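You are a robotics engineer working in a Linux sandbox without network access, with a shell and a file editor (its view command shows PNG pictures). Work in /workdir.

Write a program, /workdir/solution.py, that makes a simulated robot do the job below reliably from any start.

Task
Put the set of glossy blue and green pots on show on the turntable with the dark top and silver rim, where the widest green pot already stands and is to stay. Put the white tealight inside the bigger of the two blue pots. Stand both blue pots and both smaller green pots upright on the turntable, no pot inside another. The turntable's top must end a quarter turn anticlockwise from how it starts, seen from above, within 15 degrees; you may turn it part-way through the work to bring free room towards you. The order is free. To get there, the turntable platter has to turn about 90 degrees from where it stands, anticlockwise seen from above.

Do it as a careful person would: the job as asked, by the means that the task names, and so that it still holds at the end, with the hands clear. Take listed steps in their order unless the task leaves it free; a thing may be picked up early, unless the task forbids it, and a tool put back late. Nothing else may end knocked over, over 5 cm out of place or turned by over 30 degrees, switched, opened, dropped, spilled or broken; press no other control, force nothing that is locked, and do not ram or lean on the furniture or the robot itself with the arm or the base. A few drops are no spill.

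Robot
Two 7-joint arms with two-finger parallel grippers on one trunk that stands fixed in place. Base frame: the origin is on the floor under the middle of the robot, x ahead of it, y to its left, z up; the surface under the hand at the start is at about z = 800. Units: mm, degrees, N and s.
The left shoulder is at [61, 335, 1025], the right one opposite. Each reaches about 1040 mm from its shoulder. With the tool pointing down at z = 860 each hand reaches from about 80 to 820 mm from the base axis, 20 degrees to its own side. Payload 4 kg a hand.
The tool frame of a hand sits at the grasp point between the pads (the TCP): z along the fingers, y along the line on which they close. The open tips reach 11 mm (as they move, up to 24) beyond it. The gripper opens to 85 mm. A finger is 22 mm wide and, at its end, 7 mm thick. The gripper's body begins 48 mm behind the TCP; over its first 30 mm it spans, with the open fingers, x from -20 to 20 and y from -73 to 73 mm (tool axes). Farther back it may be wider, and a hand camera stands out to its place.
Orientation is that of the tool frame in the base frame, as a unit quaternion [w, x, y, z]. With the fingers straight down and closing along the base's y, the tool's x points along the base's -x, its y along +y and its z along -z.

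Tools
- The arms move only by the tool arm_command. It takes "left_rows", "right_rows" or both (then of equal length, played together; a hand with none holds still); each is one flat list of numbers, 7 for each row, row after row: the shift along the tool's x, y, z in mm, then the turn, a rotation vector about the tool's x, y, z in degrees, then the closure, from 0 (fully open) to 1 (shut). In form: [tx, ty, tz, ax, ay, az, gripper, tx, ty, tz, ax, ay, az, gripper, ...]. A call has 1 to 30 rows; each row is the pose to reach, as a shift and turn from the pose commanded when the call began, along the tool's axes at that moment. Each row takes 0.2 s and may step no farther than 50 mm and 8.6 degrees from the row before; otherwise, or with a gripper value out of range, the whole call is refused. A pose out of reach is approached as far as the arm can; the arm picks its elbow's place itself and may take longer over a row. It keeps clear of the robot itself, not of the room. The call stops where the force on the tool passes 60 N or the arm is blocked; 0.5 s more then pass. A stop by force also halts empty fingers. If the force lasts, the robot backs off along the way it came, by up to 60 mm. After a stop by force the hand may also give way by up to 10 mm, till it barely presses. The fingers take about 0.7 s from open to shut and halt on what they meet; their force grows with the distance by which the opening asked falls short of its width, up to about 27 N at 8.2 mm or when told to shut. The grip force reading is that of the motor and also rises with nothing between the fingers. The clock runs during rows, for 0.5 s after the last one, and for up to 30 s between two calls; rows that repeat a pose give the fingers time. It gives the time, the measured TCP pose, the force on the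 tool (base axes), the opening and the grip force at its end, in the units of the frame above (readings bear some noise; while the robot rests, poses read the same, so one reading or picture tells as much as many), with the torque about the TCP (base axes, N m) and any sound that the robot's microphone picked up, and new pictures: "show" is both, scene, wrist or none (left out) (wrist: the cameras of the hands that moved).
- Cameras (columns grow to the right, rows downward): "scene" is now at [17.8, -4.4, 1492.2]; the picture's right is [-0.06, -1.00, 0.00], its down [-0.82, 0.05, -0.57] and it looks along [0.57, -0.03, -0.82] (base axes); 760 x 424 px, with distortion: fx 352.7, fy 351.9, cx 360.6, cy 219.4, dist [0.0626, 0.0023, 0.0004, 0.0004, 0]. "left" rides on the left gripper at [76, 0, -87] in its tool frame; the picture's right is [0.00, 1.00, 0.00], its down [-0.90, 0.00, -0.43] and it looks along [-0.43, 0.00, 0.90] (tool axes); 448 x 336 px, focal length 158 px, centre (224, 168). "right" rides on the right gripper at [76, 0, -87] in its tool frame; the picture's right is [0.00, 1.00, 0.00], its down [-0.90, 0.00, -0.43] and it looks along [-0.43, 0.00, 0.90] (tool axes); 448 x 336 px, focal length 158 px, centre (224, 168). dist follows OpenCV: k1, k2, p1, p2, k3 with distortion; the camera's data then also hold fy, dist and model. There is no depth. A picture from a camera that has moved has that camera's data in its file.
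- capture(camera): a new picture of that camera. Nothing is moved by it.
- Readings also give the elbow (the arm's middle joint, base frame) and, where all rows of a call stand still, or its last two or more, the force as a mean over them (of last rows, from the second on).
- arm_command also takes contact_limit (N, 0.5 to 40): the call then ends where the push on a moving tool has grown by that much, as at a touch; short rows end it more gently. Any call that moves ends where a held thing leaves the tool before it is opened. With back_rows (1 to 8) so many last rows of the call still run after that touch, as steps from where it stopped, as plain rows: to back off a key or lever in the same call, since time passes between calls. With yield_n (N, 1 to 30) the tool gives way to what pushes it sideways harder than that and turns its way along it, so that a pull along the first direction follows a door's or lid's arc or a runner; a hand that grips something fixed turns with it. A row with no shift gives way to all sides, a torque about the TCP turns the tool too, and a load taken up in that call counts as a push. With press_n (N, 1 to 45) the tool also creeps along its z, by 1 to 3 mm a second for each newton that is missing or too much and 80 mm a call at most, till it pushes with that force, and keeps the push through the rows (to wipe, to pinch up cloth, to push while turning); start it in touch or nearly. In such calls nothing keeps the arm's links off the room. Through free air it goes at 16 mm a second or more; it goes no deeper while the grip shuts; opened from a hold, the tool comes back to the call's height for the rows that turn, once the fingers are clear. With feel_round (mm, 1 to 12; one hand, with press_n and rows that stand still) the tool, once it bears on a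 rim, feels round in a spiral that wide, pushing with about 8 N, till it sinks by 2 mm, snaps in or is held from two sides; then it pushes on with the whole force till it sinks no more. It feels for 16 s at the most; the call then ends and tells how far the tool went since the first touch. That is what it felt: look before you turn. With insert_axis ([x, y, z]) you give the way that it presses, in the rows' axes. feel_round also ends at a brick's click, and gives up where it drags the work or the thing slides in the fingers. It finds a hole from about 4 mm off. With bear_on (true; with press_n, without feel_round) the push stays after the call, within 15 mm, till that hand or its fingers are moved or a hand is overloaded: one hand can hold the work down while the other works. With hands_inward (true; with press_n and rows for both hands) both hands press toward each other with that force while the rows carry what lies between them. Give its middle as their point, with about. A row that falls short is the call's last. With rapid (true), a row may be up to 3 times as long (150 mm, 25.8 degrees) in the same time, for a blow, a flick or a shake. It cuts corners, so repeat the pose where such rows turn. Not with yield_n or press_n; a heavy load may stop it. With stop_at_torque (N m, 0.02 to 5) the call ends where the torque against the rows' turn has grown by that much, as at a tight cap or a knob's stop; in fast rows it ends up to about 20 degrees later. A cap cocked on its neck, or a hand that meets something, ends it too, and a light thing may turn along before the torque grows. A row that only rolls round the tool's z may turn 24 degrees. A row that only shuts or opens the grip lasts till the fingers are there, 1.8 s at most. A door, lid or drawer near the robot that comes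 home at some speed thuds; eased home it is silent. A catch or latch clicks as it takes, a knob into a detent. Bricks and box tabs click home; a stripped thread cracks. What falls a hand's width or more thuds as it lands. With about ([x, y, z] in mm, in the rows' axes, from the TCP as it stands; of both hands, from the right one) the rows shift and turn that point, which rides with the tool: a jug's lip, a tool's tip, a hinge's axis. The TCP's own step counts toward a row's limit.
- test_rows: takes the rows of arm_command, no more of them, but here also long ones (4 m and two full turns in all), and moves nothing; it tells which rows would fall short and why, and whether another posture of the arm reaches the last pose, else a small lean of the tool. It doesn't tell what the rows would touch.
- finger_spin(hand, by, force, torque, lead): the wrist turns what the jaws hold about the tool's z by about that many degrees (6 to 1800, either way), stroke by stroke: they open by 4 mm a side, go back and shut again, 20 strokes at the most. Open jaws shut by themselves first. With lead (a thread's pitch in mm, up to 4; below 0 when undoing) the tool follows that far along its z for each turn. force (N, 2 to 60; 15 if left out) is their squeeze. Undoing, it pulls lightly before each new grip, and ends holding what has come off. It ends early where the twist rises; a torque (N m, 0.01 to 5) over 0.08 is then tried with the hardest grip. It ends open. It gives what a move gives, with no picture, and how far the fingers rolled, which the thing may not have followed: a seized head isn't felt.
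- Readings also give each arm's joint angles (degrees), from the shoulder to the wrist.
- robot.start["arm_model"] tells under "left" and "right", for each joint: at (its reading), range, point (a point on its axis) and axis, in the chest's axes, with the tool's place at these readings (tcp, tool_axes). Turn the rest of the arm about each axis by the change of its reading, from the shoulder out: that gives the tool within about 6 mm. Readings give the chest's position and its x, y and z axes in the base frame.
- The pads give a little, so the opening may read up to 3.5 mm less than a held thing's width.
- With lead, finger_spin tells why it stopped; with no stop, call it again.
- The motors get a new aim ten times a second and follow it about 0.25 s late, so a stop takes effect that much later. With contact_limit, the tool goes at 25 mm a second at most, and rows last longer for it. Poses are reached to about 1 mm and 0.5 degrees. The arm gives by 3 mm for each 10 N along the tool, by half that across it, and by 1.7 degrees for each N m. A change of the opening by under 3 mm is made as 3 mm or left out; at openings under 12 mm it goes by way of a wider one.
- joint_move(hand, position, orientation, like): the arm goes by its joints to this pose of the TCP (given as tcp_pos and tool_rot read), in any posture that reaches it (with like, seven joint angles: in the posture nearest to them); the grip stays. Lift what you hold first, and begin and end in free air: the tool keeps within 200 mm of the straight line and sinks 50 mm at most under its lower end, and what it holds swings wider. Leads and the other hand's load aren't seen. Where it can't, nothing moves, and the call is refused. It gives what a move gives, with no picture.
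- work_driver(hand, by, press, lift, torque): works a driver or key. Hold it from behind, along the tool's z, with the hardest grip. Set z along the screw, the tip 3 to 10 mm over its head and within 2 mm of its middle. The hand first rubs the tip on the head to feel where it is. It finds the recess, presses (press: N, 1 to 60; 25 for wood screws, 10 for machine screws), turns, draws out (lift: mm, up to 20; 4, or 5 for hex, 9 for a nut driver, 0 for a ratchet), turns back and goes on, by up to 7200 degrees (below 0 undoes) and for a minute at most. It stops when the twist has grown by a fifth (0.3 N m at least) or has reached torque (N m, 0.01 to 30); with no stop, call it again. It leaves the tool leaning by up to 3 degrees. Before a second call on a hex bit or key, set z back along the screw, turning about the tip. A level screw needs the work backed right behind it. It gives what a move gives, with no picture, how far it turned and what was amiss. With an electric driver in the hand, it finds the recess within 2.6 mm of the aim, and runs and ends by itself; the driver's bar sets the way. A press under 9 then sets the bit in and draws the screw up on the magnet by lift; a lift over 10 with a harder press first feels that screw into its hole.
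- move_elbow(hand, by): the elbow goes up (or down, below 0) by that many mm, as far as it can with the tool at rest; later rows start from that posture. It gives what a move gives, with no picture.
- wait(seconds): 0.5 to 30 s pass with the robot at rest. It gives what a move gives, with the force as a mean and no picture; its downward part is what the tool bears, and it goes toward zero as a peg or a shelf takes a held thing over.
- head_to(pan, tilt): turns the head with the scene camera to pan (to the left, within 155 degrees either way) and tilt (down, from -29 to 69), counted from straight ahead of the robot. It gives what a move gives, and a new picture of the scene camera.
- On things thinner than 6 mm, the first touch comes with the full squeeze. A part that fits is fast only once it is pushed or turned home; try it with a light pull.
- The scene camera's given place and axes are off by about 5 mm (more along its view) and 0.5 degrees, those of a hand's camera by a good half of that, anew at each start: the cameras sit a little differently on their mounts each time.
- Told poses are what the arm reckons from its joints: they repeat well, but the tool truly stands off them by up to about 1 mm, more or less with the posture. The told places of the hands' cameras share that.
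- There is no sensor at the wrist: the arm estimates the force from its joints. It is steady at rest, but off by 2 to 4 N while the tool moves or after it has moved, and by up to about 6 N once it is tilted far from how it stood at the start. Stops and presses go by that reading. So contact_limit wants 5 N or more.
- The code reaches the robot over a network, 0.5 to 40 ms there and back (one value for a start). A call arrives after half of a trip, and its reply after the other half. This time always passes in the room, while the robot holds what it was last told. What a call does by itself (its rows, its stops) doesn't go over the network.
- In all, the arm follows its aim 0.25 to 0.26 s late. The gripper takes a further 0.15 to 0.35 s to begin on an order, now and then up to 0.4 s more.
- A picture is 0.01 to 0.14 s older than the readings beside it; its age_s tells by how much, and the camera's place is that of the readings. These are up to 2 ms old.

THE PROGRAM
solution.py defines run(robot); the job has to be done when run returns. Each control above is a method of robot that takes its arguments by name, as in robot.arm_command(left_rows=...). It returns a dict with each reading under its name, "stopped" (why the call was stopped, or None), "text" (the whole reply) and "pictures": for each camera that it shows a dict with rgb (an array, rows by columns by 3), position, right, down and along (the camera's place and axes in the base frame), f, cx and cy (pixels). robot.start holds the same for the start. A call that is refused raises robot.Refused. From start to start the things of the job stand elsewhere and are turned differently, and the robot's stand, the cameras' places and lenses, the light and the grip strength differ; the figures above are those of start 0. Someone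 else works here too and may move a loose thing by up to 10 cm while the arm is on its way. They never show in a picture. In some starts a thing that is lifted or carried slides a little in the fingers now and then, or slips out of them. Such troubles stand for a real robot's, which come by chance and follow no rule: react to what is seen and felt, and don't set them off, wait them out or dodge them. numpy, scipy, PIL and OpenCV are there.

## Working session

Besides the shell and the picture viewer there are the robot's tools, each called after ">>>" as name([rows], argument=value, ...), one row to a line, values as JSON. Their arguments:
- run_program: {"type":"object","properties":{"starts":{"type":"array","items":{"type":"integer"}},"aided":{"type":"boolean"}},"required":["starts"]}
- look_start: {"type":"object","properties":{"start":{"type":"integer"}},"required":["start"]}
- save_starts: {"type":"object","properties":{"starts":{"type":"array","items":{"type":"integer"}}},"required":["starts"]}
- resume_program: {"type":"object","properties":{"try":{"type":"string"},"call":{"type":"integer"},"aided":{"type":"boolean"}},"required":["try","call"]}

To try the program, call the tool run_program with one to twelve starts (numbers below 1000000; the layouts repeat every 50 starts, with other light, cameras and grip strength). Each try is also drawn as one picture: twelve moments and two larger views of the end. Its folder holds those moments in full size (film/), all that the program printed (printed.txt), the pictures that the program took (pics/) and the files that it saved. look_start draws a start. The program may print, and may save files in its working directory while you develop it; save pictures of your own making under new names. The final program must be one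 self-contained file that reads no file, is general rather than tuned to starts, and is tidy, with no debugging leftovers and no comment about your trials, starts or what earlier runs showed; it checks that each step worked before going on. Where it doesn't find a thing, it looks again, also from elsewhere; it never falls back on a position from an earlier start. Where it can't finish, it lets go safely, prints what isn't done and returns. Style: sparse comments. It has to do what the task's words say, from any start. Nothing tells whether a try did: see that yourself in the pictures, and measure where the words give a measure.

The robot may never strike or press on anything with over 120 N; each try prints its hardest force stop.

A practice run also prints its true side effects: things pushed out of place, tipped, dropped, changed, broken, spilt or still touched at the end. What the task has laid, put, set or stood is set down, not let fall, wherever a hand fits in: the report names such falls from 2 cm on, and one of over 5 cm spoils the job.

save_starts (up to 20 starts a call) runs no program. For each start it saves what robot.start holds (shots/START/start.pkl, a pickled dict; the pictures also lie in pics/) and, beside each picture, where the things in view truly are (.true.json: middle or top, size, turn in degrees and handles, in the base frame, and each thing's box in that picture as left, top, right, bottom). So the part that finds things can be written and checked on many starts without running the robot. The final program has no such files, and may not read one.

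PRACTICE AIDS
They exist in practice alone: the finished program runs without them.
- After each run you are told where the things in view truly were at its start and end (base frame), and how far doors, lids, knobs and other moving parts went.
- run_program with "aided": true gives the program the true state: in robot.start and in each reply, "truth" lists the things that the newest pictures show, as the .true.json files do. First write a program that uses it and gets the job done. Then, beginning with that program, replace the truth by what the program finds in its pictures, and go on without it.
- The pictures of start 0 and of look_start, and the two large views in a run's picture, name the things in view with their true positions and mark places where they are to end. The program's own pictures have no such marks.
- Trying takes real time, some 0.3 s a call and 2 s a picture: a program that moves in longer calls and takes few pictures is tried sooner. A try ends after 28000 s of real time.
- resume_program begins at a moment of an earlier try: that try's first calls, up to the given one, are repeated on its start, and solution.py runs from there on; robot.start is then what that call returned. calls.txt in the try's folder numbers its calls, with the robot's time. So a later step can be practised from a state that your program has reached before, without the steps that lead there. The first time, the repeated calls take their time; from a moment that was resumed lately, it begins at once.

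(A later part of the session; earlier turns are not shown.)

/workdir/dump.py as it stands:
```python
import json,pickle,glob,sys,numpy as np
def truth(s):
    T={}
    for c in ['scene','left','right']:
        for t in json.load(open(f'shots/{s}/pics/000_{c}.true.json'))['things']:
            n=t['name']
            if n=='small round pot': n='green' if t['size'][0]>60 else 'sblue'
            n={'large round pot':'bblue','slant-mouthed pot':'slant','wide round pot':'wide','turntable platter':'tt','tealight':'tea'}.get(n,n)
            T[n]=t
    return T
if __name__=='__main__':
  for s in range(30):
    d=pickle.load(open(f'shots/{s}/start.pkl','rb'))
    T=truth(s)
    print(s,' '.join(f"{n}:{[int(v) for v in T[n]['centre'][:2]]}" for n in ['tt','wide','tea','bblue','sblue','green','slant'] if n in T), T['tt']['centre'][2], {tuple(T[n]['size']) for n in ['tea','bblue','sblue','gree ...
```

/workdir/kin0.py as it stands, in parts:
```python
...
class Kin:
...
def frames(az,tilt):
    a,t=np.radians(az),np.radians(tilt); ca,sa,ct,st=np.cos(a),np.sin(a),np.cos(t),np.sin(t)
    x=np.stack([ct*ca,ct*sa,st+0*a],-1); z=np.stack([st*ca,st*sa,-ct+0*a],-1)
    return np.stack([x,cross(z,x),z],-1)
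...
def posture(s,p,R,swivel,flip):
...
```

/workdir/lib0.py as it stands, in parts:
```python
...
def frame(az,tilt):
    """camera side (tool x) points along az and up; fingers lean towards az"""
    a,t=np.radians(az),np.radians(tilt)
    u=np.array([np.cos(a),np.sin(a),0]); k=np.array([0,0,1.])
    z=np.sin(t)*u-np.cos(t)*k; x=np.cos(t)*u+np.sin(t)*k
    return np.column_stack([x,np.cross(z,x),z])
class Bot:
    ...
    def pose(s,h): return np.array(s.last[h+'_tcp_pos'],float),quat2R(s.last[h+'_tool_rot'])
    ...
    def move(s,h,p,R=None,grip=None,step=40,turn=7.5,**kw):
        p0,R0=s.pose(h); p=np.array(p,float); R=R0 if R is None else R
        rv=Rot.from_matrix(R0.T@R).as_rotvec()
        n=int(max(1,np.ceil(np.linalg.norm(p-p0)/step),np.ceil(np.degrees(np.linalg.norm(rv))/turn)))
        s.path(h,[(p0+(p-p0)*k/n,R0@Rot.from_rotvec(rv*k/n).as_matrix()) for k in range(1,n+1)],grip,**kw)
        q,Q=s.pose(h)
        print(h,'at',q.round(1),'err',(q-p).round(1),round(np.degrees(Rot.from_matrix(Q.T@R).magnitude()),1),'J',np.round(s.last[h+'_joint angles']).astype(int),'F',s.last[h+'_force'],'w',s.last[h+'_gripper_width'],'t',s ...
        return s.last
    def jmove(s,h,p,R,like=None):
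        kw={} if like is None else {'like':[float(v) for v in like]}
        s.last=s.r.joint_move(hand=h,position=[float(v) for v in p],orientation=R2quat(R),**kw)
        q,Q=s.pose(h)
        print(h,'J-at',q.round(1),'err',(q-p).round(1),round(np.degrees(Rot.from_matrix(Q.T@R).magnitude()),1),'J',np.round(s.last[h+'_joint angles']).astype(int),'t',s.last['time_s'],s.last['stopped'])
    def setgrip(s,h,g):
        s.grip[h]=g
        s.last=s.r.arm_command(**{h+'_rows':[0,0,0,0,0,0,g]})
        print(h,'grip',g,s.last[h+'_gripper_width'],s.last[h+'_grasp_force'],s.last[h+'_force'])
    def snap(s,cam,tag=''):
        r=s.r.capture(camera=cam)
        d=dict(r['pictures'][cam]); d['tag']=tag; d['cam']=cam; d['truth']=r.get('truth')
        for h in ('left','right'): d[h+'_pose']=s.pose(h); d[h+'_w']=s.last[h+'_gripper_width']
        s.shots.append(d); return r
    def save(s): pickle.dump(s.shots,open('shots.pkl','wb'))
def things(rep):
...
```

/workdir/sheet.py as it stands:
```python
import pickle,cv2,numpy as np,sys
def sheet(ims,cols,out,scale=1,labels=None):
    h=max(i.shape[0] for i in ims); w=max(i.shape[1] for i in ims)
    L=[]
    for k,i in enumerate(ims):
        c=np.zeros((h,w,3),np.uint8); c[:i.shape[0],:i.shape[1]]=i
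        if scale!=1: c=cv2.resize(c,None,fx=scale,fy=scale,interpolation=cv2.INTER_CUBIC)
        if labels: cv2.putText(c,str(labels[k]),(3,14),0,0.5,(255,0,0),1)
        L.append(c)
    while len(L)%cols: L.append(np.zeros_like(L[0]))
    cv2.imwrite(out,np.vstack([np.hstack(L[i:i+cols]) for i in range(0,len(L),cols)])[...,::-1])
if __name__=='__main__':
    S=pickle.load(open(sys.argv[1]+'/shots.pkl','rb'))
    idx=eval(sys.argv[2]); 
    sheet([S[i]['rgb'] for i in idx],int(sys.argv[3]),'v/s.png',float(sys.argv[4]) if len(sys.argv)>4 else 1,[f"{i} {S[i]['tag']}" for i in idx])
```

```bash
cd /workdir; cat > e2.py <<'E'
def jgo(b,K,h,p,az,t,sw=0,fl=1):
    q,e=K[h].posture(np.array([p],float),frames(np.array([az]),np.array([t])),np.array([sw]),np.array([fl]))
    print('want',np.degrees(q[0]).round(),e.round(1))
    b.jmove(h,p,frame(az,t),np.degrees(q[0]))
def tr(b,*names,cam='scene'):
    T=things(b.snap(cam,'tr'))
    for n in names: print('   TRUE',n,{k:v for k,v in T.get(n,{}).items() if k in('centre','yaw','tilt','foot_top_z','now')})
def run(robot):
    b=Bot(robot); K={h:Kin(robot.start,h) for h in ('left','right')}
    T=things(robot.start)
    try:
        jgo(b,K,'left',[300,560,1150],60,0)
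        for n in ('bblue','green','slant'):
            c=np.array(T[n]['centre'])
            h='right'
            base=np.degrees(np.arctan2(c[1]+335,c[0]-61))
            for az,t in ((-150,25),(-110,45),(-90,15),(-70,30),(70,30),(100,20),(110,55),(150,35)) if n=='bblue' else ((-130,25),(-90,60),(0,25),(110,30),(150,60)):
                R=frame(base+az,t); p=c-R[:,2]*(75 if n=='bblue' else 60)
                try:
                    if az in(-150,70,110,-130,0): 
                        b.move(h,b.pose(h)[0]*[1,1,0]+[0,0,1000]); jgo(b,K,h,[p[0],p[1],1000],base+az,t)
                    b.move(h,p,R); b.snap(h,f'{n} {az} {t}')
                except robot.Refused as e: print('refused',e)
        b.move('right',b.pose('right')[0]*[1,1,0]+[0,0,1000])
        c=np.array(T['tea']['centre']); h='right'
        jgo(b,K,h,[c[0],c[1],1000],16,0,-20)
        b.move(h,[c[0],c[1],880],frame(16,0),grip=0.3); b.snap(h,'tea')
        b.move(h,[c[0],c[1],831],frame(16,0),step=15); b.snap(h,'tea low')
        b.setgrip(h,1); b.snap(h,'tea grip')
        b.move(h,[c[0],c[1],905],frame(16,0),step=15); tr(b,'tea',cam=h)
        c=np.array(T['bblue']['centre'])+[1,0,0]
        b.move(h,[c[0],c[1],900],frame(16,0),step=25); b.snap(h,'above')
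        b.move(h,[c[0],c[1],890],frame(16,0),step=25)
        for z in (880,870,862,856,850,845,840,835):
            r=b.move(h,[c[0],c[1],z],frame(16,0),step=2,contact_limit=6); tr(b,'tea','bblue',cam=h)
            if r['stopped']: break
        w=b.last['right_gripper_width']
        for dw in (4,7):
            b.setgrip(h,0.55-(w+dw-38)/84.4); tr(b,'tea','bblue',cam=h)
        b.move(h,[c[0],c[1],900],frame(16,0),step=5); tr(b,'tea','bblue',cam=h)
    finally: b.save()
E
cat lib0.py kin0.py e2.py > solution.py
```

```text
(no output)
```

>>> run_program(starts=[0], aided=true)

```text
start 0: the program ran to its end; ended at 183 s after 90 calls; force stops 0; side effects: none; picture: runs/005_start0/film.png
truly, at the start (base frame, mm): tealight middle [299.0, -444.0, 808.0], turned -136.0 degrees; large round pot middle [296.0, -212.0, 827.0], turned -24.0 degrees; top of the turntable top [830.0, 50.0, 925.0], turned -90.0 degrees; small round pot middle [256.0, -99.0, 821.0], turned 11.0 degrees; small round pot middle [354.0, 334.0, 821.0], turned 91.0 degrees; turntable platter middle [830.0, 50.0, 919.0], turned to -0.0 degrees (shut 0.0, open 90.0); slant-mouthed pot middle [258.0, 73.0, 818.0], turned 42.0 degrees; rolling pin middle [485.0, -290.0, 828.0], turned -90.0 degrees; wooden rib middle [530.0, 187.0, 803.0], turned -20.0 degrees; cut-out clay disc middle [580.0, -280.0, 809.0], turned -90.0 degrees; cut-out clay disc middle [600.0, -260.0, 809.0], turned -90.0 degrees; scrap dish middle [600.0, -280.0, 818.0], turned -90.0 degrees; cut-out clay disc middle [600.0, -300.0, 809.0], turned -90.0 degrees; cut-out clay disc middle [620.0, -280.0, 809.0], turned -90.0 degrees; drill clutch ring middle [613.0, 459.0, 958.0], turned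 to 320.4 degrees (shut 0.0, open 320.0); cordless drill middle [558.0, 449.0, 893.0], turned 10.0 degrees
truly, at the end (base frame, mm): tealight middle [297.0, -210.0, 808.0], turned -137.0 degrees; large round pot middle [345.0, -180.0, 827.0], turned -24.0 degrees; top of the turntable top [830.0, 50.0, 925.0], turned -90.0 degrees; small round pot middle [256.0, -99.0, 821.0], turned 11.0 degrees; small round pot middle [354.0, 334.0, 821.0], turned 91.0 degrees; turntable platter middle [830.0, 50.0, 919.0], turned to -0.0 degrees (shut 0.0, open 90.0); slant-mouthed pot middle [258.0, 73.0, 818.0], turned 42.0 degrees; rolling pin middle [485.0, -290.0, 828.0], turned -90.0 degrees; cut-out clay disc middle [580.0, -280.0, 809.0], turned -90.0 degrees; cut-out clay disc middle [600.0, -260.0, 809.0], turned -90.0 degrees; scrap dish middle [600.0, -280.0, 818.0], turned -90.0 degrees; cut-out clay disc middle [600.0, -300.0, 809.0], turned -90.0 degrees; cut-out clay disc middle [620.0, -280.0, 809.0], turned -90.0 degrees; wheel speed dial middle [470.0, 672.0, 854.0], turned to 0.0 degrees (shut 0.0, open 240.0); water bowl middle [320.0, 730.0, 831.0], turned -90.0 degrees; drill clutch ring middle [613.0, 459.0, 958.0], turned to 320.4 degrees (shut 0.0, open 320.0)
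truly, parts that move: turntable platter turns from 0 (shut) to 90 (open) degrees: -0 at the start, -0 to -0 on the way, -0 at the end; drill clutch ring turns from 0 (shut) to 320 (open) degrees: 320.4 at the start, 320.4 to 320.4 on the way, 320.4 at the end; wheel speed dial turns from 0 (shut) to 240 (open) degrees: 0 at the start, 0 to 0 on the way, 0 at the end; drill chuck with its bit turns from 0 (shut) to 90 (open) degrees: 0 at the start, 0 to 0 on the way, 0 at the end
ght at [ 296.2 -211.7  856.6] err [-0.8  0.3  0.6] 0.2 J [ 85  32  82 136 -45  48  45] F [0.1, 0.5, 0.7] w 37.2 t 171.9
   TRUE tea {'centre': [296.0, -212.0, 834.0], 'yaw': -136.0, 'tilt': 0, 'foot_top_z': [825.0, 843.0]}
   TRUE bblue {'centre': [344.0, -181.0, 827.0], 'yaw': -24.0, 'tilt': 0, 'foot_top_z': [800.0, 854.0]}
right at [ 297.6 -212.   849. ] err [ 0.6  0.  -1. ] 0.4 J [ 83  33  80 137 -47  48  47] F [0.3, 0.6, 1.1] w 37.2 t 173.3
   TRUE tea {'centre': [298.0, -212.0, 827.0], 'yaw': -137.0, 'tilt': 0, 'foot_top_z': [818.0, 836.0]}
   TRUE bblue {'centre': [345.0, -180.0, 827.0], 'yaw': -24.0, 'tilt': 0, 'foot_top_z': [800.0, 854.0]}
right at [ 296.4 -212.   845.8] err [-0.6  0.   0.8] 0.2 J [ 83  33  80 137 -48  47  48] F [-0.7, 0.5, 1.0] w 37.2 t 174.4
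   TRUE tea {'centre': [296.0, -212.0, 824.0], 'yaw': -136.0, 'tilt': 0, 'foot_top_z': [815.0, 832.0]}
   TRUE bblue {'centre': [345.0, -180.0, 827.0], 'yaw': -24.0, 'tilt': 0, 'foot_top_z': [800.0, 854.0]}
right at [ 297.3 -212.7  839.8] err [ 0.3 -0.7 -0.2] 0.2 J [ 81  34  78 138 -49  46  49] F [-0.4, -0.2, 1.5] w 37.2 t 175.6
   TRUE tea {'centre': [298.0, -213.0, 817.0], 'yaw': -136.0, 'tilt': 0, 'foot_top_z': [809.0, 826.0]}
   TRUE bblue {'centre': [345.0, -180.0, 827.0], 'yaw': -24.0, 'tilt': 0, 'foot_top_z': [800.0, 854.0]}
right at [ 296.7 -211.8  834.5] err [-0.3  0.2 -0.5] 0.3 J [ 80  35  76 138 -50  46  50] F [0.2, 0.5, -0.3] w 37.2 t 176.8
   TRUE tea {'centre': [297.0, -212.0, 812.0], 'yaw': -136.0, 'tilt': 0, 'foot_top_z': [804.0, 821.0]}
   TRUE bblue {'centre': [345.0, -180.0, 827.0], 'yaw': -24.0, 'tilt': 0, 'foot_top_z': [800.0, 854.0]}
right grip 0.512085308056872 42.0 0.1 [0.1, 0.4, -0.1]
   TRUE tea {'centre': [297.0, -210.0, 808.0], 'yaw': -137.0, 'tilt': 0, 'foot_top_z': [800.0, 817.0]}
   TRUE bblue {'centre': [345.0, -180.0, 827.0], 'yaw': -24.0, 'tilt': 0, 'foot_top_z': [800.0, 854.0]}
right grip 0.4765402843601896 45.2 0.1 [0.2, 0.3, -0.3]
   TRUE tea {'centre': [297.0, -210.0, 808.0], 'yaw': -137.0, 'tilt': 0, 'foot_top_z': [800.0, 817.0]}
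   TRUE bblue {'centre': [345.0, -180.0, 827.0], 'yaw': -24.0, 'tilt': 0, 'foot_top_z': [800.0, 854.0]}
right at [ 297.3 -211.9  900.5] err [0.3 0.1 0.5] 0.3 J [ 94  29  93 132 -35  56  37] F [-0.9, 0.7, -1.1] w 45.2 t 182.5
   TRUE tea {'centre': [297.0, -210.0, 808.0], 'yaw': -137.0, 'tilt': 0, 'foot_top_z': [800.0, 817.0]}
   TRUE bblue {'centre': [345.0, -180.0, 827.0], 'yaw': -24.0, 'tilt': 0, 'foot_top_z': [800.0, 854.0]}
```

```bash
cd /workdir; cat > t5.py <<'E'
exec(open('lib0.py').read())
S=pickle.load(open('runs/005_start0/shots.pkl','rb'))
for i,s in enumerate(S[:26]):
    T=things(s); print(i,s['tag'],s['right_pose'][0].round(),T.get('bblue',{}).get('centre'))
E
python3 t5.py; grep -n -i "refus\|STOP" runs/005_start0/printed.txt | head; grep -A12 -m1 "want" runs/005_start0/printed.txt | cut -c1-150; python3 sheet.py runs/005_start0 "[0,1,2,3,4,5,6,7,9,12,14,20]" 4
```

```text
0 bblue -150 25 [ 313. -185.  895.] [342.0, -182.0, 827.0]
1 bblue -110 45 [ 289. -159.  881.] [342.0, -182.0, 827.0]
2 bblue -90 15 [ 287. -194.  899.] [342.0, -182.0, 827.0]
3 bblue -70 30 [ 269. -187.  892.] [342.0, -182.0, 827.0]
4 bblue 70 30 [ 301. -249.  891.] [342.0, -182.0, 827.0]
5 bblue 100 20 [ 311. -232.  898.] [342.0, -182.0, 827.0]
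6 bblue 110 55 [ 341. -253.  870.] [342.0, -182.0, 827.0]
7 bblue 150 35 [ 339. -213.  888.] [342.0, -182.0, 827.0]
8 green -130 25 [252. -74. 875.] [342.0, -182.0, 827.0]
9 green -90 60 [216. -66. 852.] [342.0, -182.0, 827.0]
10 green 0 25 [ 240. -119.  934.] [342.0, -182.0, 827.0]
11 green 110 30 [ 284. -109.  873.] [342.0, -182.0, 827.0]
12 green 150 60 [306. -81. 851.] [342.0, -182.0, 827.0]
13 slant -130 25 [248.  97. 872.] [342.0, -182.0, 827.0]
14 slant -90 60 [226.  96. 858.] [342.0, -182.0, 827.0]
15 slant 0 25 [248.  50. 873.] [342.0, -182.0, 827.0]
16 slant 110 30 [287.  71. 870.] [342.0, -182.0, 827.0]
17 slant 150 60 [297.  94. 854.] [342.0, -182.0, 827.0]
18 tea [ 300. -444.  880.] [342.0, -182.0, 827.0]
19 tea low [ 299. -444.  830.] [342.0, -182.0, 827.0]
20 tea grip [ 299. -444.  831.] [342.0, -182.0, 827.0]
21 tr [ 300. -444.  905.] [342.0, -182.0, 827.0]
22 above [ 297. -212.  900.] [342.0, -182.0, 827.0]
23 tr [ 297. -212.  880.] [342.0, -182.0, 827.0]
24 tr [ 298. -212.  870.] [343.0, -182.0, 827.0]
25 tr [ 297. -212.  862.] [344.0, -181.0, 827.0]
want [-44.   2.   0.  85.  -0.  93. -16.] [0.]
left J-at [ 299.8  559.7 1150.1] err [-0.2 -0.3  0.1] 0.2 J [-36   2   9  85   0  93 -16] t 8.8 None
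right at [ 409.9 -207.   999.7] err [ 0.   1.  -0.3] 0.2 J [-23  20 -56 101  17  68 142] F [-0.4, 0.0, 0.4] w 85.2 t 10.2
want [  38.   18.    0.   99.    8.   87. -163.] [0.]
right J-at [ 312.6 -185.6  999.7] err [-0.4 -0.4 -0.3] 0.1 J [  39   18    1   99    8   86 -162] t 26.2 None
right at [ 313.  -185.   894.9] err [ 0.   0.2 -0.1] 0.1 J [  39   27    1  108    8   68 -165] F [-0.2, 0.2, 0.8] w 85.2 t 27.4
right at [ 289.1 -159.3  880.8] err [0.1 0.1 0.8] 0.0 J [  60   38   -4  108   26   76 -162] F [-1.9, 2.5, 0.7] w 85.2 t 29.2
right at [ 286.6 -194.5  899.2] err [-0.4  0.3 -0.2] 0.2 J [  37   11  -12  129   22   48 -127] F [-1.0, 1.2, -0.8] w 85.2 t 30.8
right at [ 268.7 -186.8  891.9] err [ 0.4 -0.1 -0.1] 0.4 J [  54   16  -18  134   42   53 -148] F [-0.9, 1.3, 0.3] w 85.2 t 32.1
right at [ 268.3 -186.8 1000.4] err [-0.4  0.   0.4] 0.3 J [  50    1  -20  123   30   71 -126] F [-1.6, 1.9, -0.7] w 85.2 t 33.4
want [-15.   2.   1. 123. -29.  71. 127.] [0.]
right J-at [ 300.9 -249.  1000.4] err [-0.1  0.2  0.4] 0.4 J [  1   1  17 123 -29  71 127] t 46.7 None
right at [ 301.4 -249.3  890.7] err [ 0.4 -0.1 -1.3] 0.5 J [ -3  16  16 134 -40  53 148] F [0.1, 1.3, 0.7] w 85.2 t 47.9
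```

View /workdir/v/s.png

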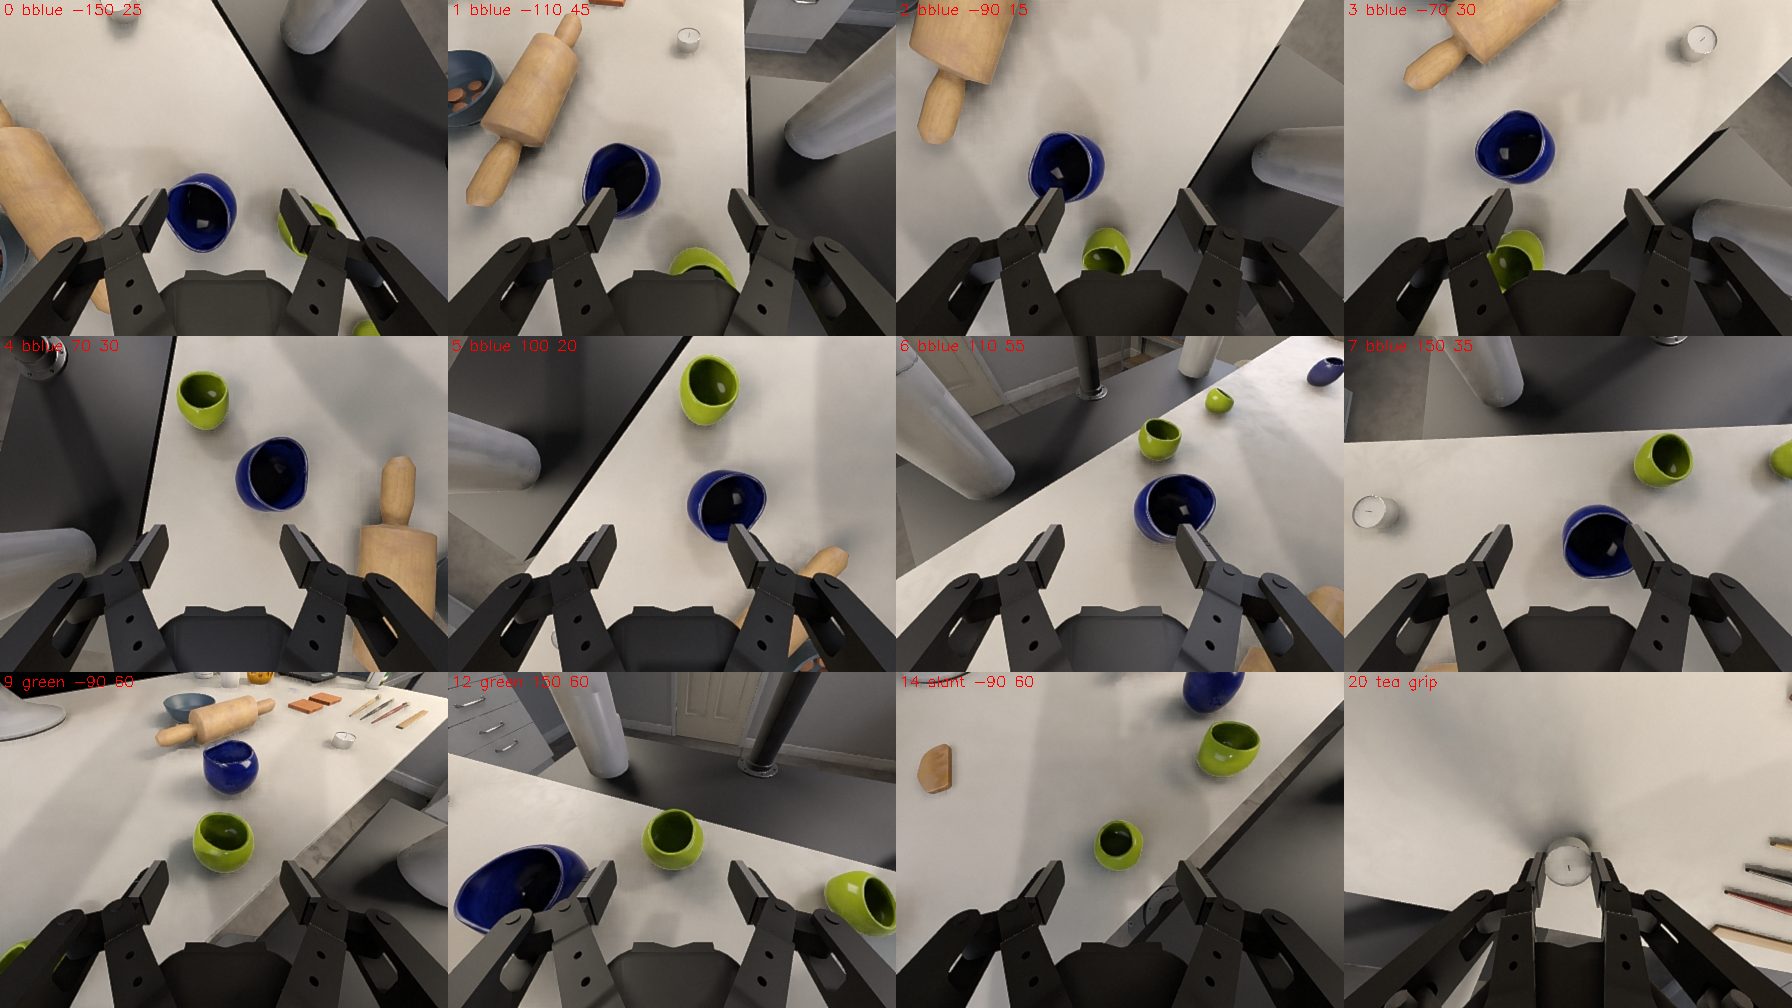

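```bash
cd /workdir; cat > vis0.py <<'E'
def project(c,P):
    d=np.asarray(P,float)-c['position']; z=np.maximum(d@c['along'],1e-3)
    x,y=d@c['right']/z,d@c['down']/z
    if c.get('dist') is not None:
        k1,k2,p1,p2,k3=c['dist']; r=np.minimum(x*x+y*y,25); g=1+r*(k1+r*(k2+r*k3))
        x,y=x*g+2*p1*x*y+p2*(r+2*x*x),y*g+p1*(r+2*y*y)+2*p2*x*y
    return np.stack([c['cx']-.5+c['f']*x,c['cy']-.5+c.get('fy',c['f'])*y],-1)
def balance(rgb):
    im=rgb.astype(np.float32); v=im.max(2); s=(v-im.min(2))/(v+1)
    pale=(s<.25)&(v>np.percentile(v,60))
    return im/np.median(im[pale],0)
E
cat > t6.py <<'E'
exec(open('lib0.py').read()); exec(open('vis0.py').read())
from dump import truth
import matplotlib
E
cat > t6.py <<'E'
exec(open('lib0.py').read()); exec(open('vis0.py').read())
from dump import truth
from sheet import sheet
ims=[];lab=[]
for s in range(0,30):
    d=pickle.load(open(f'shots/{s}/start.pkl','rb')); T=truth(s); c=d['pictures']['scene']
    im=balance(c['rgb']); col=[]
    for n in ('bblue','sblue','green','slant','tea'):
        u,v=project(c,T[n]['centre'])
        col.append(cv2.resize(cv2.getRectSubPix(np.clip(im*200,0,255).astype(np.uint8),(48,48),(u,v)),None,fx=2,fy=2,interpolation=cv2.INTER_CUBIC))
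    ims.append(np.vstack(col))
sheet(ims,15,'v/s.png')
E
python3 t6.py
```

```text
(no output)
```

View /workdir/v/s.png

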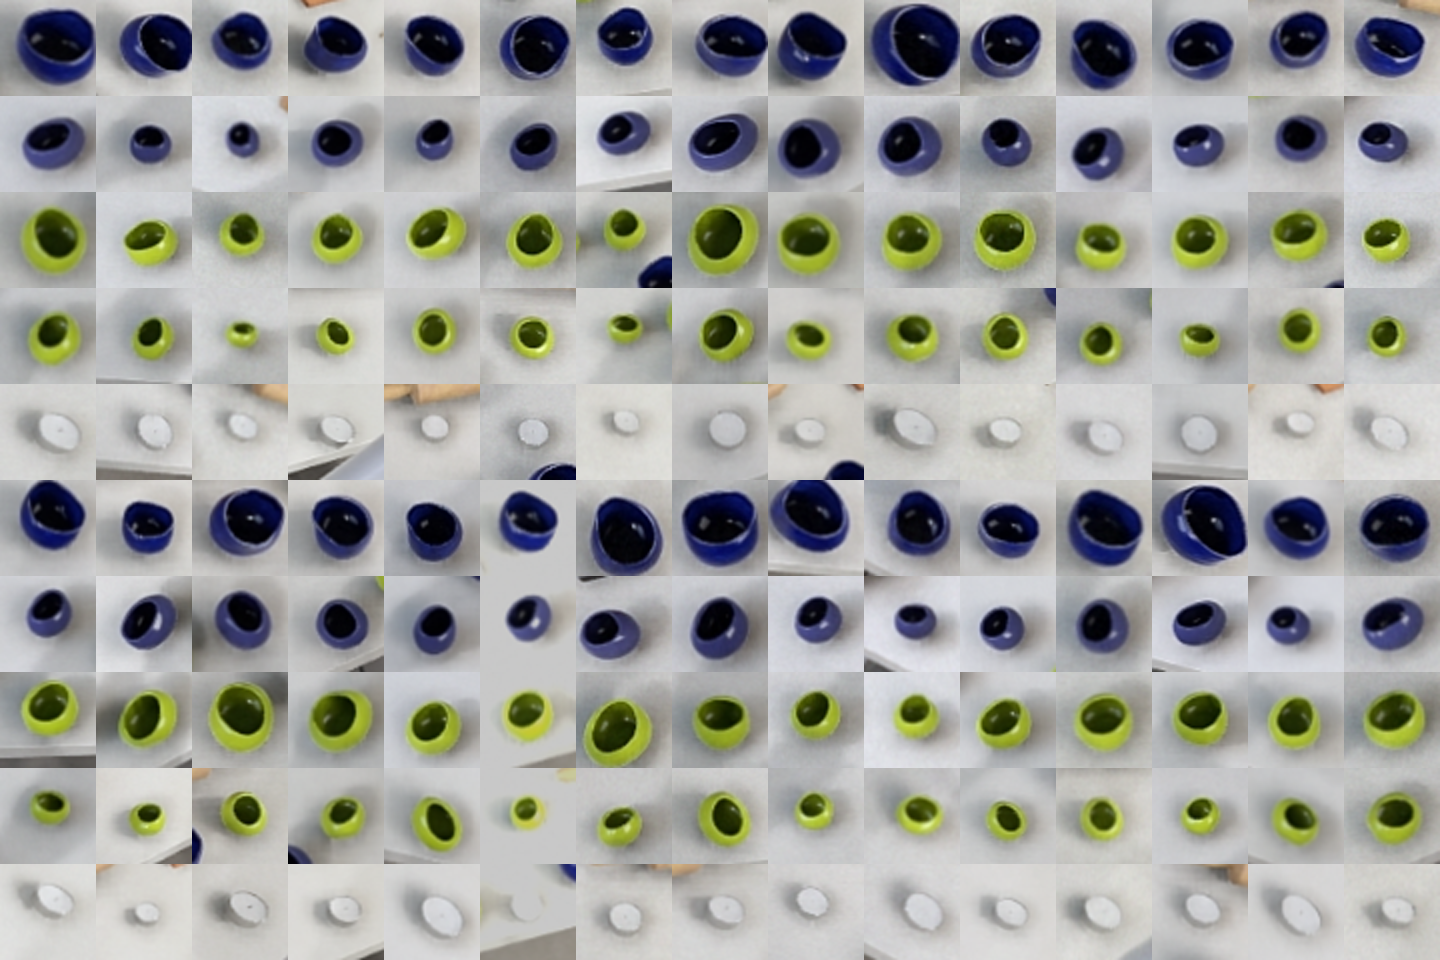

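```bash
cd /workdir; cat > t7.py <<'E'
exec(open('lib0.py').read()); exec(open('vis0.py').read())
from sheet import sheet
L=[]
for s in range(0,30):
    d=pickle.load(open(f'shots/{s}/start.pkl','rb')); o=f'{s:2d} '
    for cam in ('scene','left','right'):
        im=d['pictures'][cam]['rgb'].astype(np.float32); v=im.max(2); sa=(v-im.min(2))/(v+1)
        pale=(sa<.25)&(v>np.percentile(v,60)); m=np.median(im[pale],0)
        g=im.mean(2); nz=np.median(np.abs(g-cv2.blur(g,(3,3)))[pale]); sh=np.percentile(np.abs(cv2.Laplacian(g,cv2.CV_32F)),99)
        o+=f'| {m.astype(int)} sat{(v>=254).mean():.2f} n{nz:.1f} sh{sh:3.0f} '
        if cam!='scene': L.append((m.mean(),nz,sh,m[0]/m[2],s,cam,d['pictures'][cam]['rgb']))
    if s%3==2 or s==20: print(o)
pick=[]
for k,sg in ((0,1),(0,-1),(1,-1),(2,1),(3,1),(3,-1)):
    pick+=sorted(L,key=lambda a:sg*a[k])[:2]
for p in pick: print(np.round(p[:4],2),p[4:6])
sheet([p[-1] for p in pick],4,'v/s.png',0.8,[p[4:6] for p in pick])
E
python3 t7.py
```

```text
 2 | [188 180 170] sat0.00 n1.1 sh 59 | [174 168 160] sat0.00 n1.0 sh133 | [181 177 173] sat0.00 n0.4 sh 57 
 5 | [186 182 178] sat0.00 n1.0 sh121 | [210 201 190] sat0.00 n0.7 sh188 | [217 209 198] sat0.00 n0.6 sh120 
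 8 | [196 204 206] sat0.00 n0.4 sh 60 | [238 230 224] sat0.01 n1.1 sh172 | [206 199 194] sat0.00 n1.2 sh 89 
11 | [201 196 181] sat0.00 n0.9 sh 62 | [177 175 171] sat0.00 n0.3 sh 63 | [220 203 185] sat0.00 n1.0 sh204 
14 | [196 192 187] sat0.00 n1.2 sh111 | [194 188 183] sat0.00 n0.4 sh109 | [182 180 174] sat0.00 n0.8 sh 57 
17 | [196 183 170] sat0.00 n0.6 sh 90 | [171 168 163] sat0.00 n0.6 sh 25 | [199 189 175] sat0.00 n0.4 sh 44 
20 | [255 255 255] sat0.41 n0.2 sh 89 | [186 183 176] sat0.00 n1.2 sh 48 | [225 219 213] sat0.00 n0.6 sh159 
23 | [199 194 186] sat0.00 n0.9 sh102 | [195 193 187] sat0.00 n0.3 sh 72 | [183 176 170] sat0.00 n0.6 sh 47 
26 | [205 200 196] sat0.00 n0.9 sh 58 | [201 195 189] sat0.00 n0.4 sh 73 | [216 220 221] sat0.01 n0.5 sh134 
29 | [204 205 206] sat0.00 n1.1 sh 64 | [197 194 188] sat0.00 n0.8 sh176 | [187 190 188] sat0.00 n0.8 sh 34 
[145.67   0.78  43.67   1.11] (6, 'right')
[156.33   0.89  45.     1.05] (16, 'right')
[230.67   1.15 172.33   1.06] (8, 'left')
[219.     0.56 158.67   1.06] (20, 'right')
[199.67   1.22  89.33   1.06] (8, 'right')
[181.67   1.19  47.67   1.06] (20, 'left')
[167.33   0.59  25.     1.05] (17, 'left')
[186.67   0.89  31.67   1.05] (0, 'left')
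[193.     1.    91.     0.96] (13, 'right')
[189.     1.    97.67   0.97] (25, 'right')
[202.67   1.   204.33   1.19] (11, 'right')
[179.67   0.44  55.67   1.16] (3, 'right')
```

View /workdir/v/s.png

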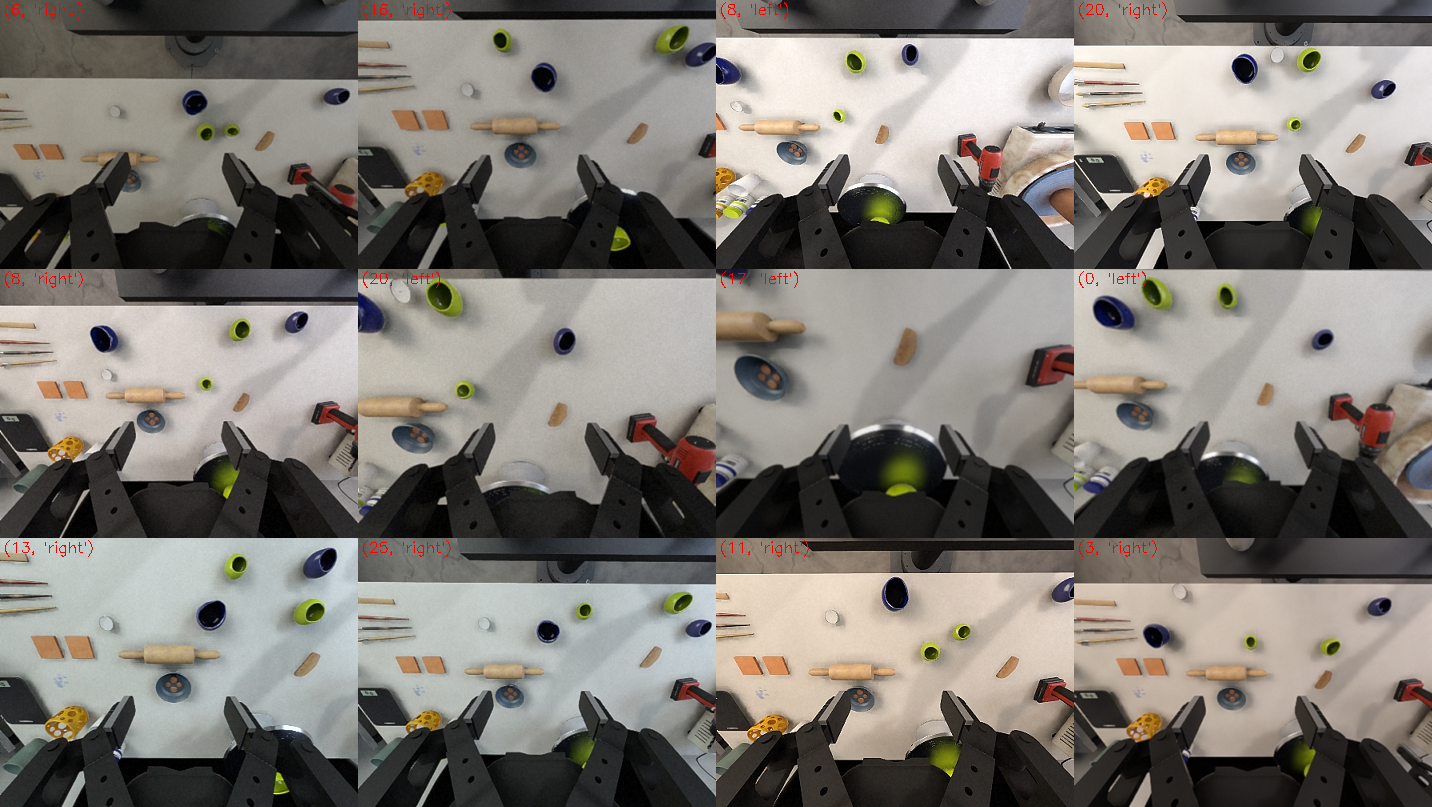

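```bash
cd /workdir; cat >> vis0.py <<'E'
def tint(im,colour):
    r,g,b=im[...,0],im[...,1],im[...,2]
    if colour=='green': return np.minimum((g-b),(g-r)*6+(g-b)*.8)/(g+.12)
    return np.minimum((b-np.maximum(r,g)),(b-g)+(r-g))/(b+.12)
def remount(c,R,d):
    c=dict(c); Q=Rot.from_rotvec(R@np.radians(d[3:])).as_matrix() if len(d)>3 else np.eye(3)
    c['position']=c['position']+R@d[:3]
    for k in ('right','down','along'): c[k]=Q@c[k]
    return c
E
cat > t8.py <<'E'
exec(open('lib0.py').read()); exec(open('vis0.py').read())
from sheet import sheet
from scipy.optimize import least_squares
from scipy.ndimage import map_coordinates, binary_fill_holes
np.set_printoptions(linewidth=200,suppress=True,precision=1)
S=[s for s in pickle.load(open('runs/004_start0/shots.pkl','rb'))[10:]+pickle.load(open('runs/005_start0/shots.pkl','rb'))[:19] if s['cam']=='right']
ref=S[0]['rgb'].max(2); hand=np.median([s['rgb'].max(2) for s in S],0)<100; hand[:180]=0
hand=cv2.dilate(hand.astype(np.uint8),np.ones((7,7)))>0
TH=np.radians(np.arange(0,360,7.5)); D=np.c_[np.cos(TH),np.sin(TH)]
obs={n:[] for n in('bblue','green','slant','sblue')}
for s in S:
    T=things(s); im=balance(s['rgb'])
    for n in obs:
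        if n not in T: continue
        c=np.array(T[n]['centre']); dist=np.linalg.norm(c-s['position'])
        u,v=project(s,c)
        if dist>(270 if n!='sblue' else 400) or not(35<u<413 and 30<v<250): continue
        t=tint(im,'green' if n in('green','slant') else 'blue')
        if n[1:]=='blue': t=np.maximum(t,(0.55-im.min(2))*1.0*(cv2.dilate((t>.25).astype(np.uint8),np.ones((5,5)))))
        t=cv2.resize(t,None,fx=3,fy=3,interpolation=cv2.INTER_LINEAR)
        m=binary_fill_holes(t>(.3 if n in('green','slant') else .12))
        m=cv2.morphologyEx(m.astype(np.uint8),cv2.MORPH_OPEN,np.ones((7,7)))
        k,L=cv2.connectedComponents(m); l=L[int(v*3),int(u*3)]
        if l==0: continue
        yy,xx=np.nonzero(L==l); P=np.c_[xx-1,yy-1]/3
        if hand[np.clip(P[:,1],0,335).astype(int),np.clip(P[:,0],0,447).astype(int)].any() or P.min()<2 or P[:,0].max()>445: continue
        obs[n].append(dict(s=s,c=c*[1,1,0]+[0,0,800],yaw=T[n]['yaw'],sup=(P@D.T).max(0),dist=dist,im=im))
print({n:len(o) for n,o in obs.items()})
A=np.radians(np.arange(0,360,7.5))
def four(n): return np.column_stack([np.ones_like(A)]+[f(k*A) for k in range(1,n+1) for f in(np.cos,np.sin)])
F2,F3=four(2),four(3)
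def shape(p):
    # belly: radius fourier(5), equator z, lower semi-axis, upper semi-axis; rim radius(7), rim height(7)
    rb=F2@p[:5]; ze,lo,bul=p[5:8]; rr=F3@p[8:15]; zr=F3@p[15:22]; pts=[]
    for t in np.linspace(0,1,7):
        z=ze*(1-t); r=rb*np.sqrt(np.maximum(1-((ze-z)/lo)**2,.01)); pts.append(np.c_[r*np.cos(A),r*np.sin(A),0*A+z])
    for t in np.linspace(0,1,6)[1:]:
        r=rb+(rr-rb)*t**bul; pts.append(np.c_[r*np.cos(A),r*np.sin(A),ze+(zr-ze)*t])
    return np.vstack(pts)
def place(P,o):
    return P@Rot.from_euler('z',o['yaw'],degrees=True).as_matrix().T+o['c']
def init(rb,ze,rr,zr): return np.r_[rb,0,0,0,0,ze,ze*1.15,2,rr,np.zeros(6),zr,np.zeros(6)]
names=['bblue','green','slant']; P0={'bblue':init(37,25,33,51),'green':init(31,19,24,38),'slant':init(25,16,17,32)}
x0=np.r_[np.zeros(6),*[P0[n] for n in names]]
ridge={}
def res(x):
    r=[x[:3]/2*.5,x[3:6]/.3*.5]
    for i,n in enumerate(names):
        p=x[6+22*i:28+22*i]; P=shape(p); r.append((p-P0[n])*np.r_[[.1]*7,2,[.1]*14])
        for j,o in enumerate(obs[n]):
            c=remount(o['s'],o['s']['right_pose'][1],x[:6]); q=project(c,place(P,o))
            r.append((q@D.T).max(0)-o['sup'])
            if n=='bblue' and j in ridge:
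                pt,nn,w=ridge[j]; r.append(((q[-48:]-pt)*nn).sum(1)*w)
    return np.concatenate(r)
x=x0
for it in range(6):
    sol=least_squares(res,x,loss='soft_l1',f_scale=.7,max_nfev=15); x=sol.x
    P=shape(x[6:28])
    for j,o in enumerate(obs['bblue']):
        c=remount(o['s'],o['s']['right_pose'][1],x[:6]); q=project(c,place(P,o))[-48:]
        tn=np.roll(q,1,0)-np.roll(q,-1,0); nn=np.c_[tn[:,1],-tn[:,0]]; nn/=np.linalg.norm(nn,axis=1)[:,None]
        nn*=np.sign(((q-q.mean(0))*nn).sum(1))[:,None]
        off=np.arange(-8,5,.25); sp=q[:,None]+off[None,:,None]*nn[:,None]
        v=map_coordinates(o['im'][...,0],[sp[...,1],sp[...,0]],order=1)
        g=v[:,4:]-v[:,:-4]; k=np.argmax(g>.09,1)
        k=np.array([a+np.argmax(gg[a:a+5]) for a,gg in zip(k,g)])
        ridge[j]=(q+(off[k+2]+1.6*170/o['dist'])[:,None]*nn,nn,(g.max(1)>.09)*1.)
    print(sol.cost,x[:6])
for i,n in enumerate(names):
    p=x[6+22*i:28+22*i]; P=shape(p); print(n,p,P.min(0),P.max(0))
print('rim r',(F3@x[14:21])[::2]); print('rim z',(F3@x[21:28])[::2])
pickle.dump(x,open('shapefit.pkl','wb'))
ims=[]
for i,n in enumerate(names):
  for j,o in enumerate(obs[n][:12 if i==0 else 3]):
    c=remount(o['s'],o['s']['right_pose'][1],x[:6]); q=project(c,place(shape(x[6+22*i:28+22*i]),o)); m=q.mean(0).round()
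    im=cv2.resize(cv2.getRectSubPix(o['s']['rgb'],(91,91),tuple(m)),None,fx=3,fy=3,interpolation=cv2.INTER_CUBIC)
    qq=(q-m+45)*3+1
    for a in np.r_[qq[-48:],cv2.convexHull(qq.astype(np.float32))[::2,0]]: cv2.circle(im,tuple(a.round().astype(int)),1,(255,0,0),-1)
    ims.append(im)
sheet(ims,6,'v/s.png')
E
time python3 t8.py
```

```text
{'bblue': 4, 'green': 11, 'slant': 1, 'sblue': 0}
60.96914929677112 [-3.4 -1.   0.2 -0.2 -0.5 -0.1]
176.09256388230855 [-3.6 -1.1  0.2 -0.2 -0.5 -0.1]
186.14486841576112 [-3.6 -1.1  0.1 -0.2 -0.5 -0.1]
186.8020927454115 [-3.7 -1.1  0.1 -0.2 -0.5 -0.1]
185.4663192747973 [-3.7 -1.   0.1 -0.2 -0.5 -0.1]
178.77674618118155 [-3.8 -1.   0.1 -0.2 -0.4 -0.1]
bblue [37.6  1.4  0.1 -0.9  0.6 31.4 38.2  3.3 34.2  0.7 -1.6 -0.3  0.6  1.  -3.4 48.7  2.2  5.2 -0.2 -3.4 -1.8  0.8] [-35.2 -38.4   0. ] [38.  38.6 53.5]
green [30.2  0.3  0.6 -0.5 -0.5 20.  24.4  3.8 24.4  1.2 -1.2  1.8 -0.4  0.7  0.1 38.3 -0.1  0.   0.4  0.5 -0.3  0.4] [-29.4 -30.    0. ] [30.  31.2 39.4]
slant [24.7 -0.8 -0.7 -1.3  0.2 18.5 20.2  2.  17.4 -1.4 -0.7  0.1 -2.2 -1.5  1.7 27.4 -2.8 -3.2 -0.  -2.3  0.1  0.2] [-24.2 -26.7   0. ] [22.6 25.2 31. ]
rim r [35.6 32.8 30.9 31.  32.8 35.1 36.3 35.5 33.1 30.3 28.7 29.5 32.3 35.7 38.2 38.6 36.9 34.4 32.7 32.8 34.7 37.1 38.5 37.9]
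rim z [48.9 49.6 50.9 52.3 53.2 53.5 53.3 53.2 53.4 53.5 53.1 51.3 48.1 44.1 40.3 38.2 38.4 40.8 44.4 47.9 50.2 50.7 50.1 49.2]
real	0m11.359s
user	0m18.825s
sys	0m0.188s
```

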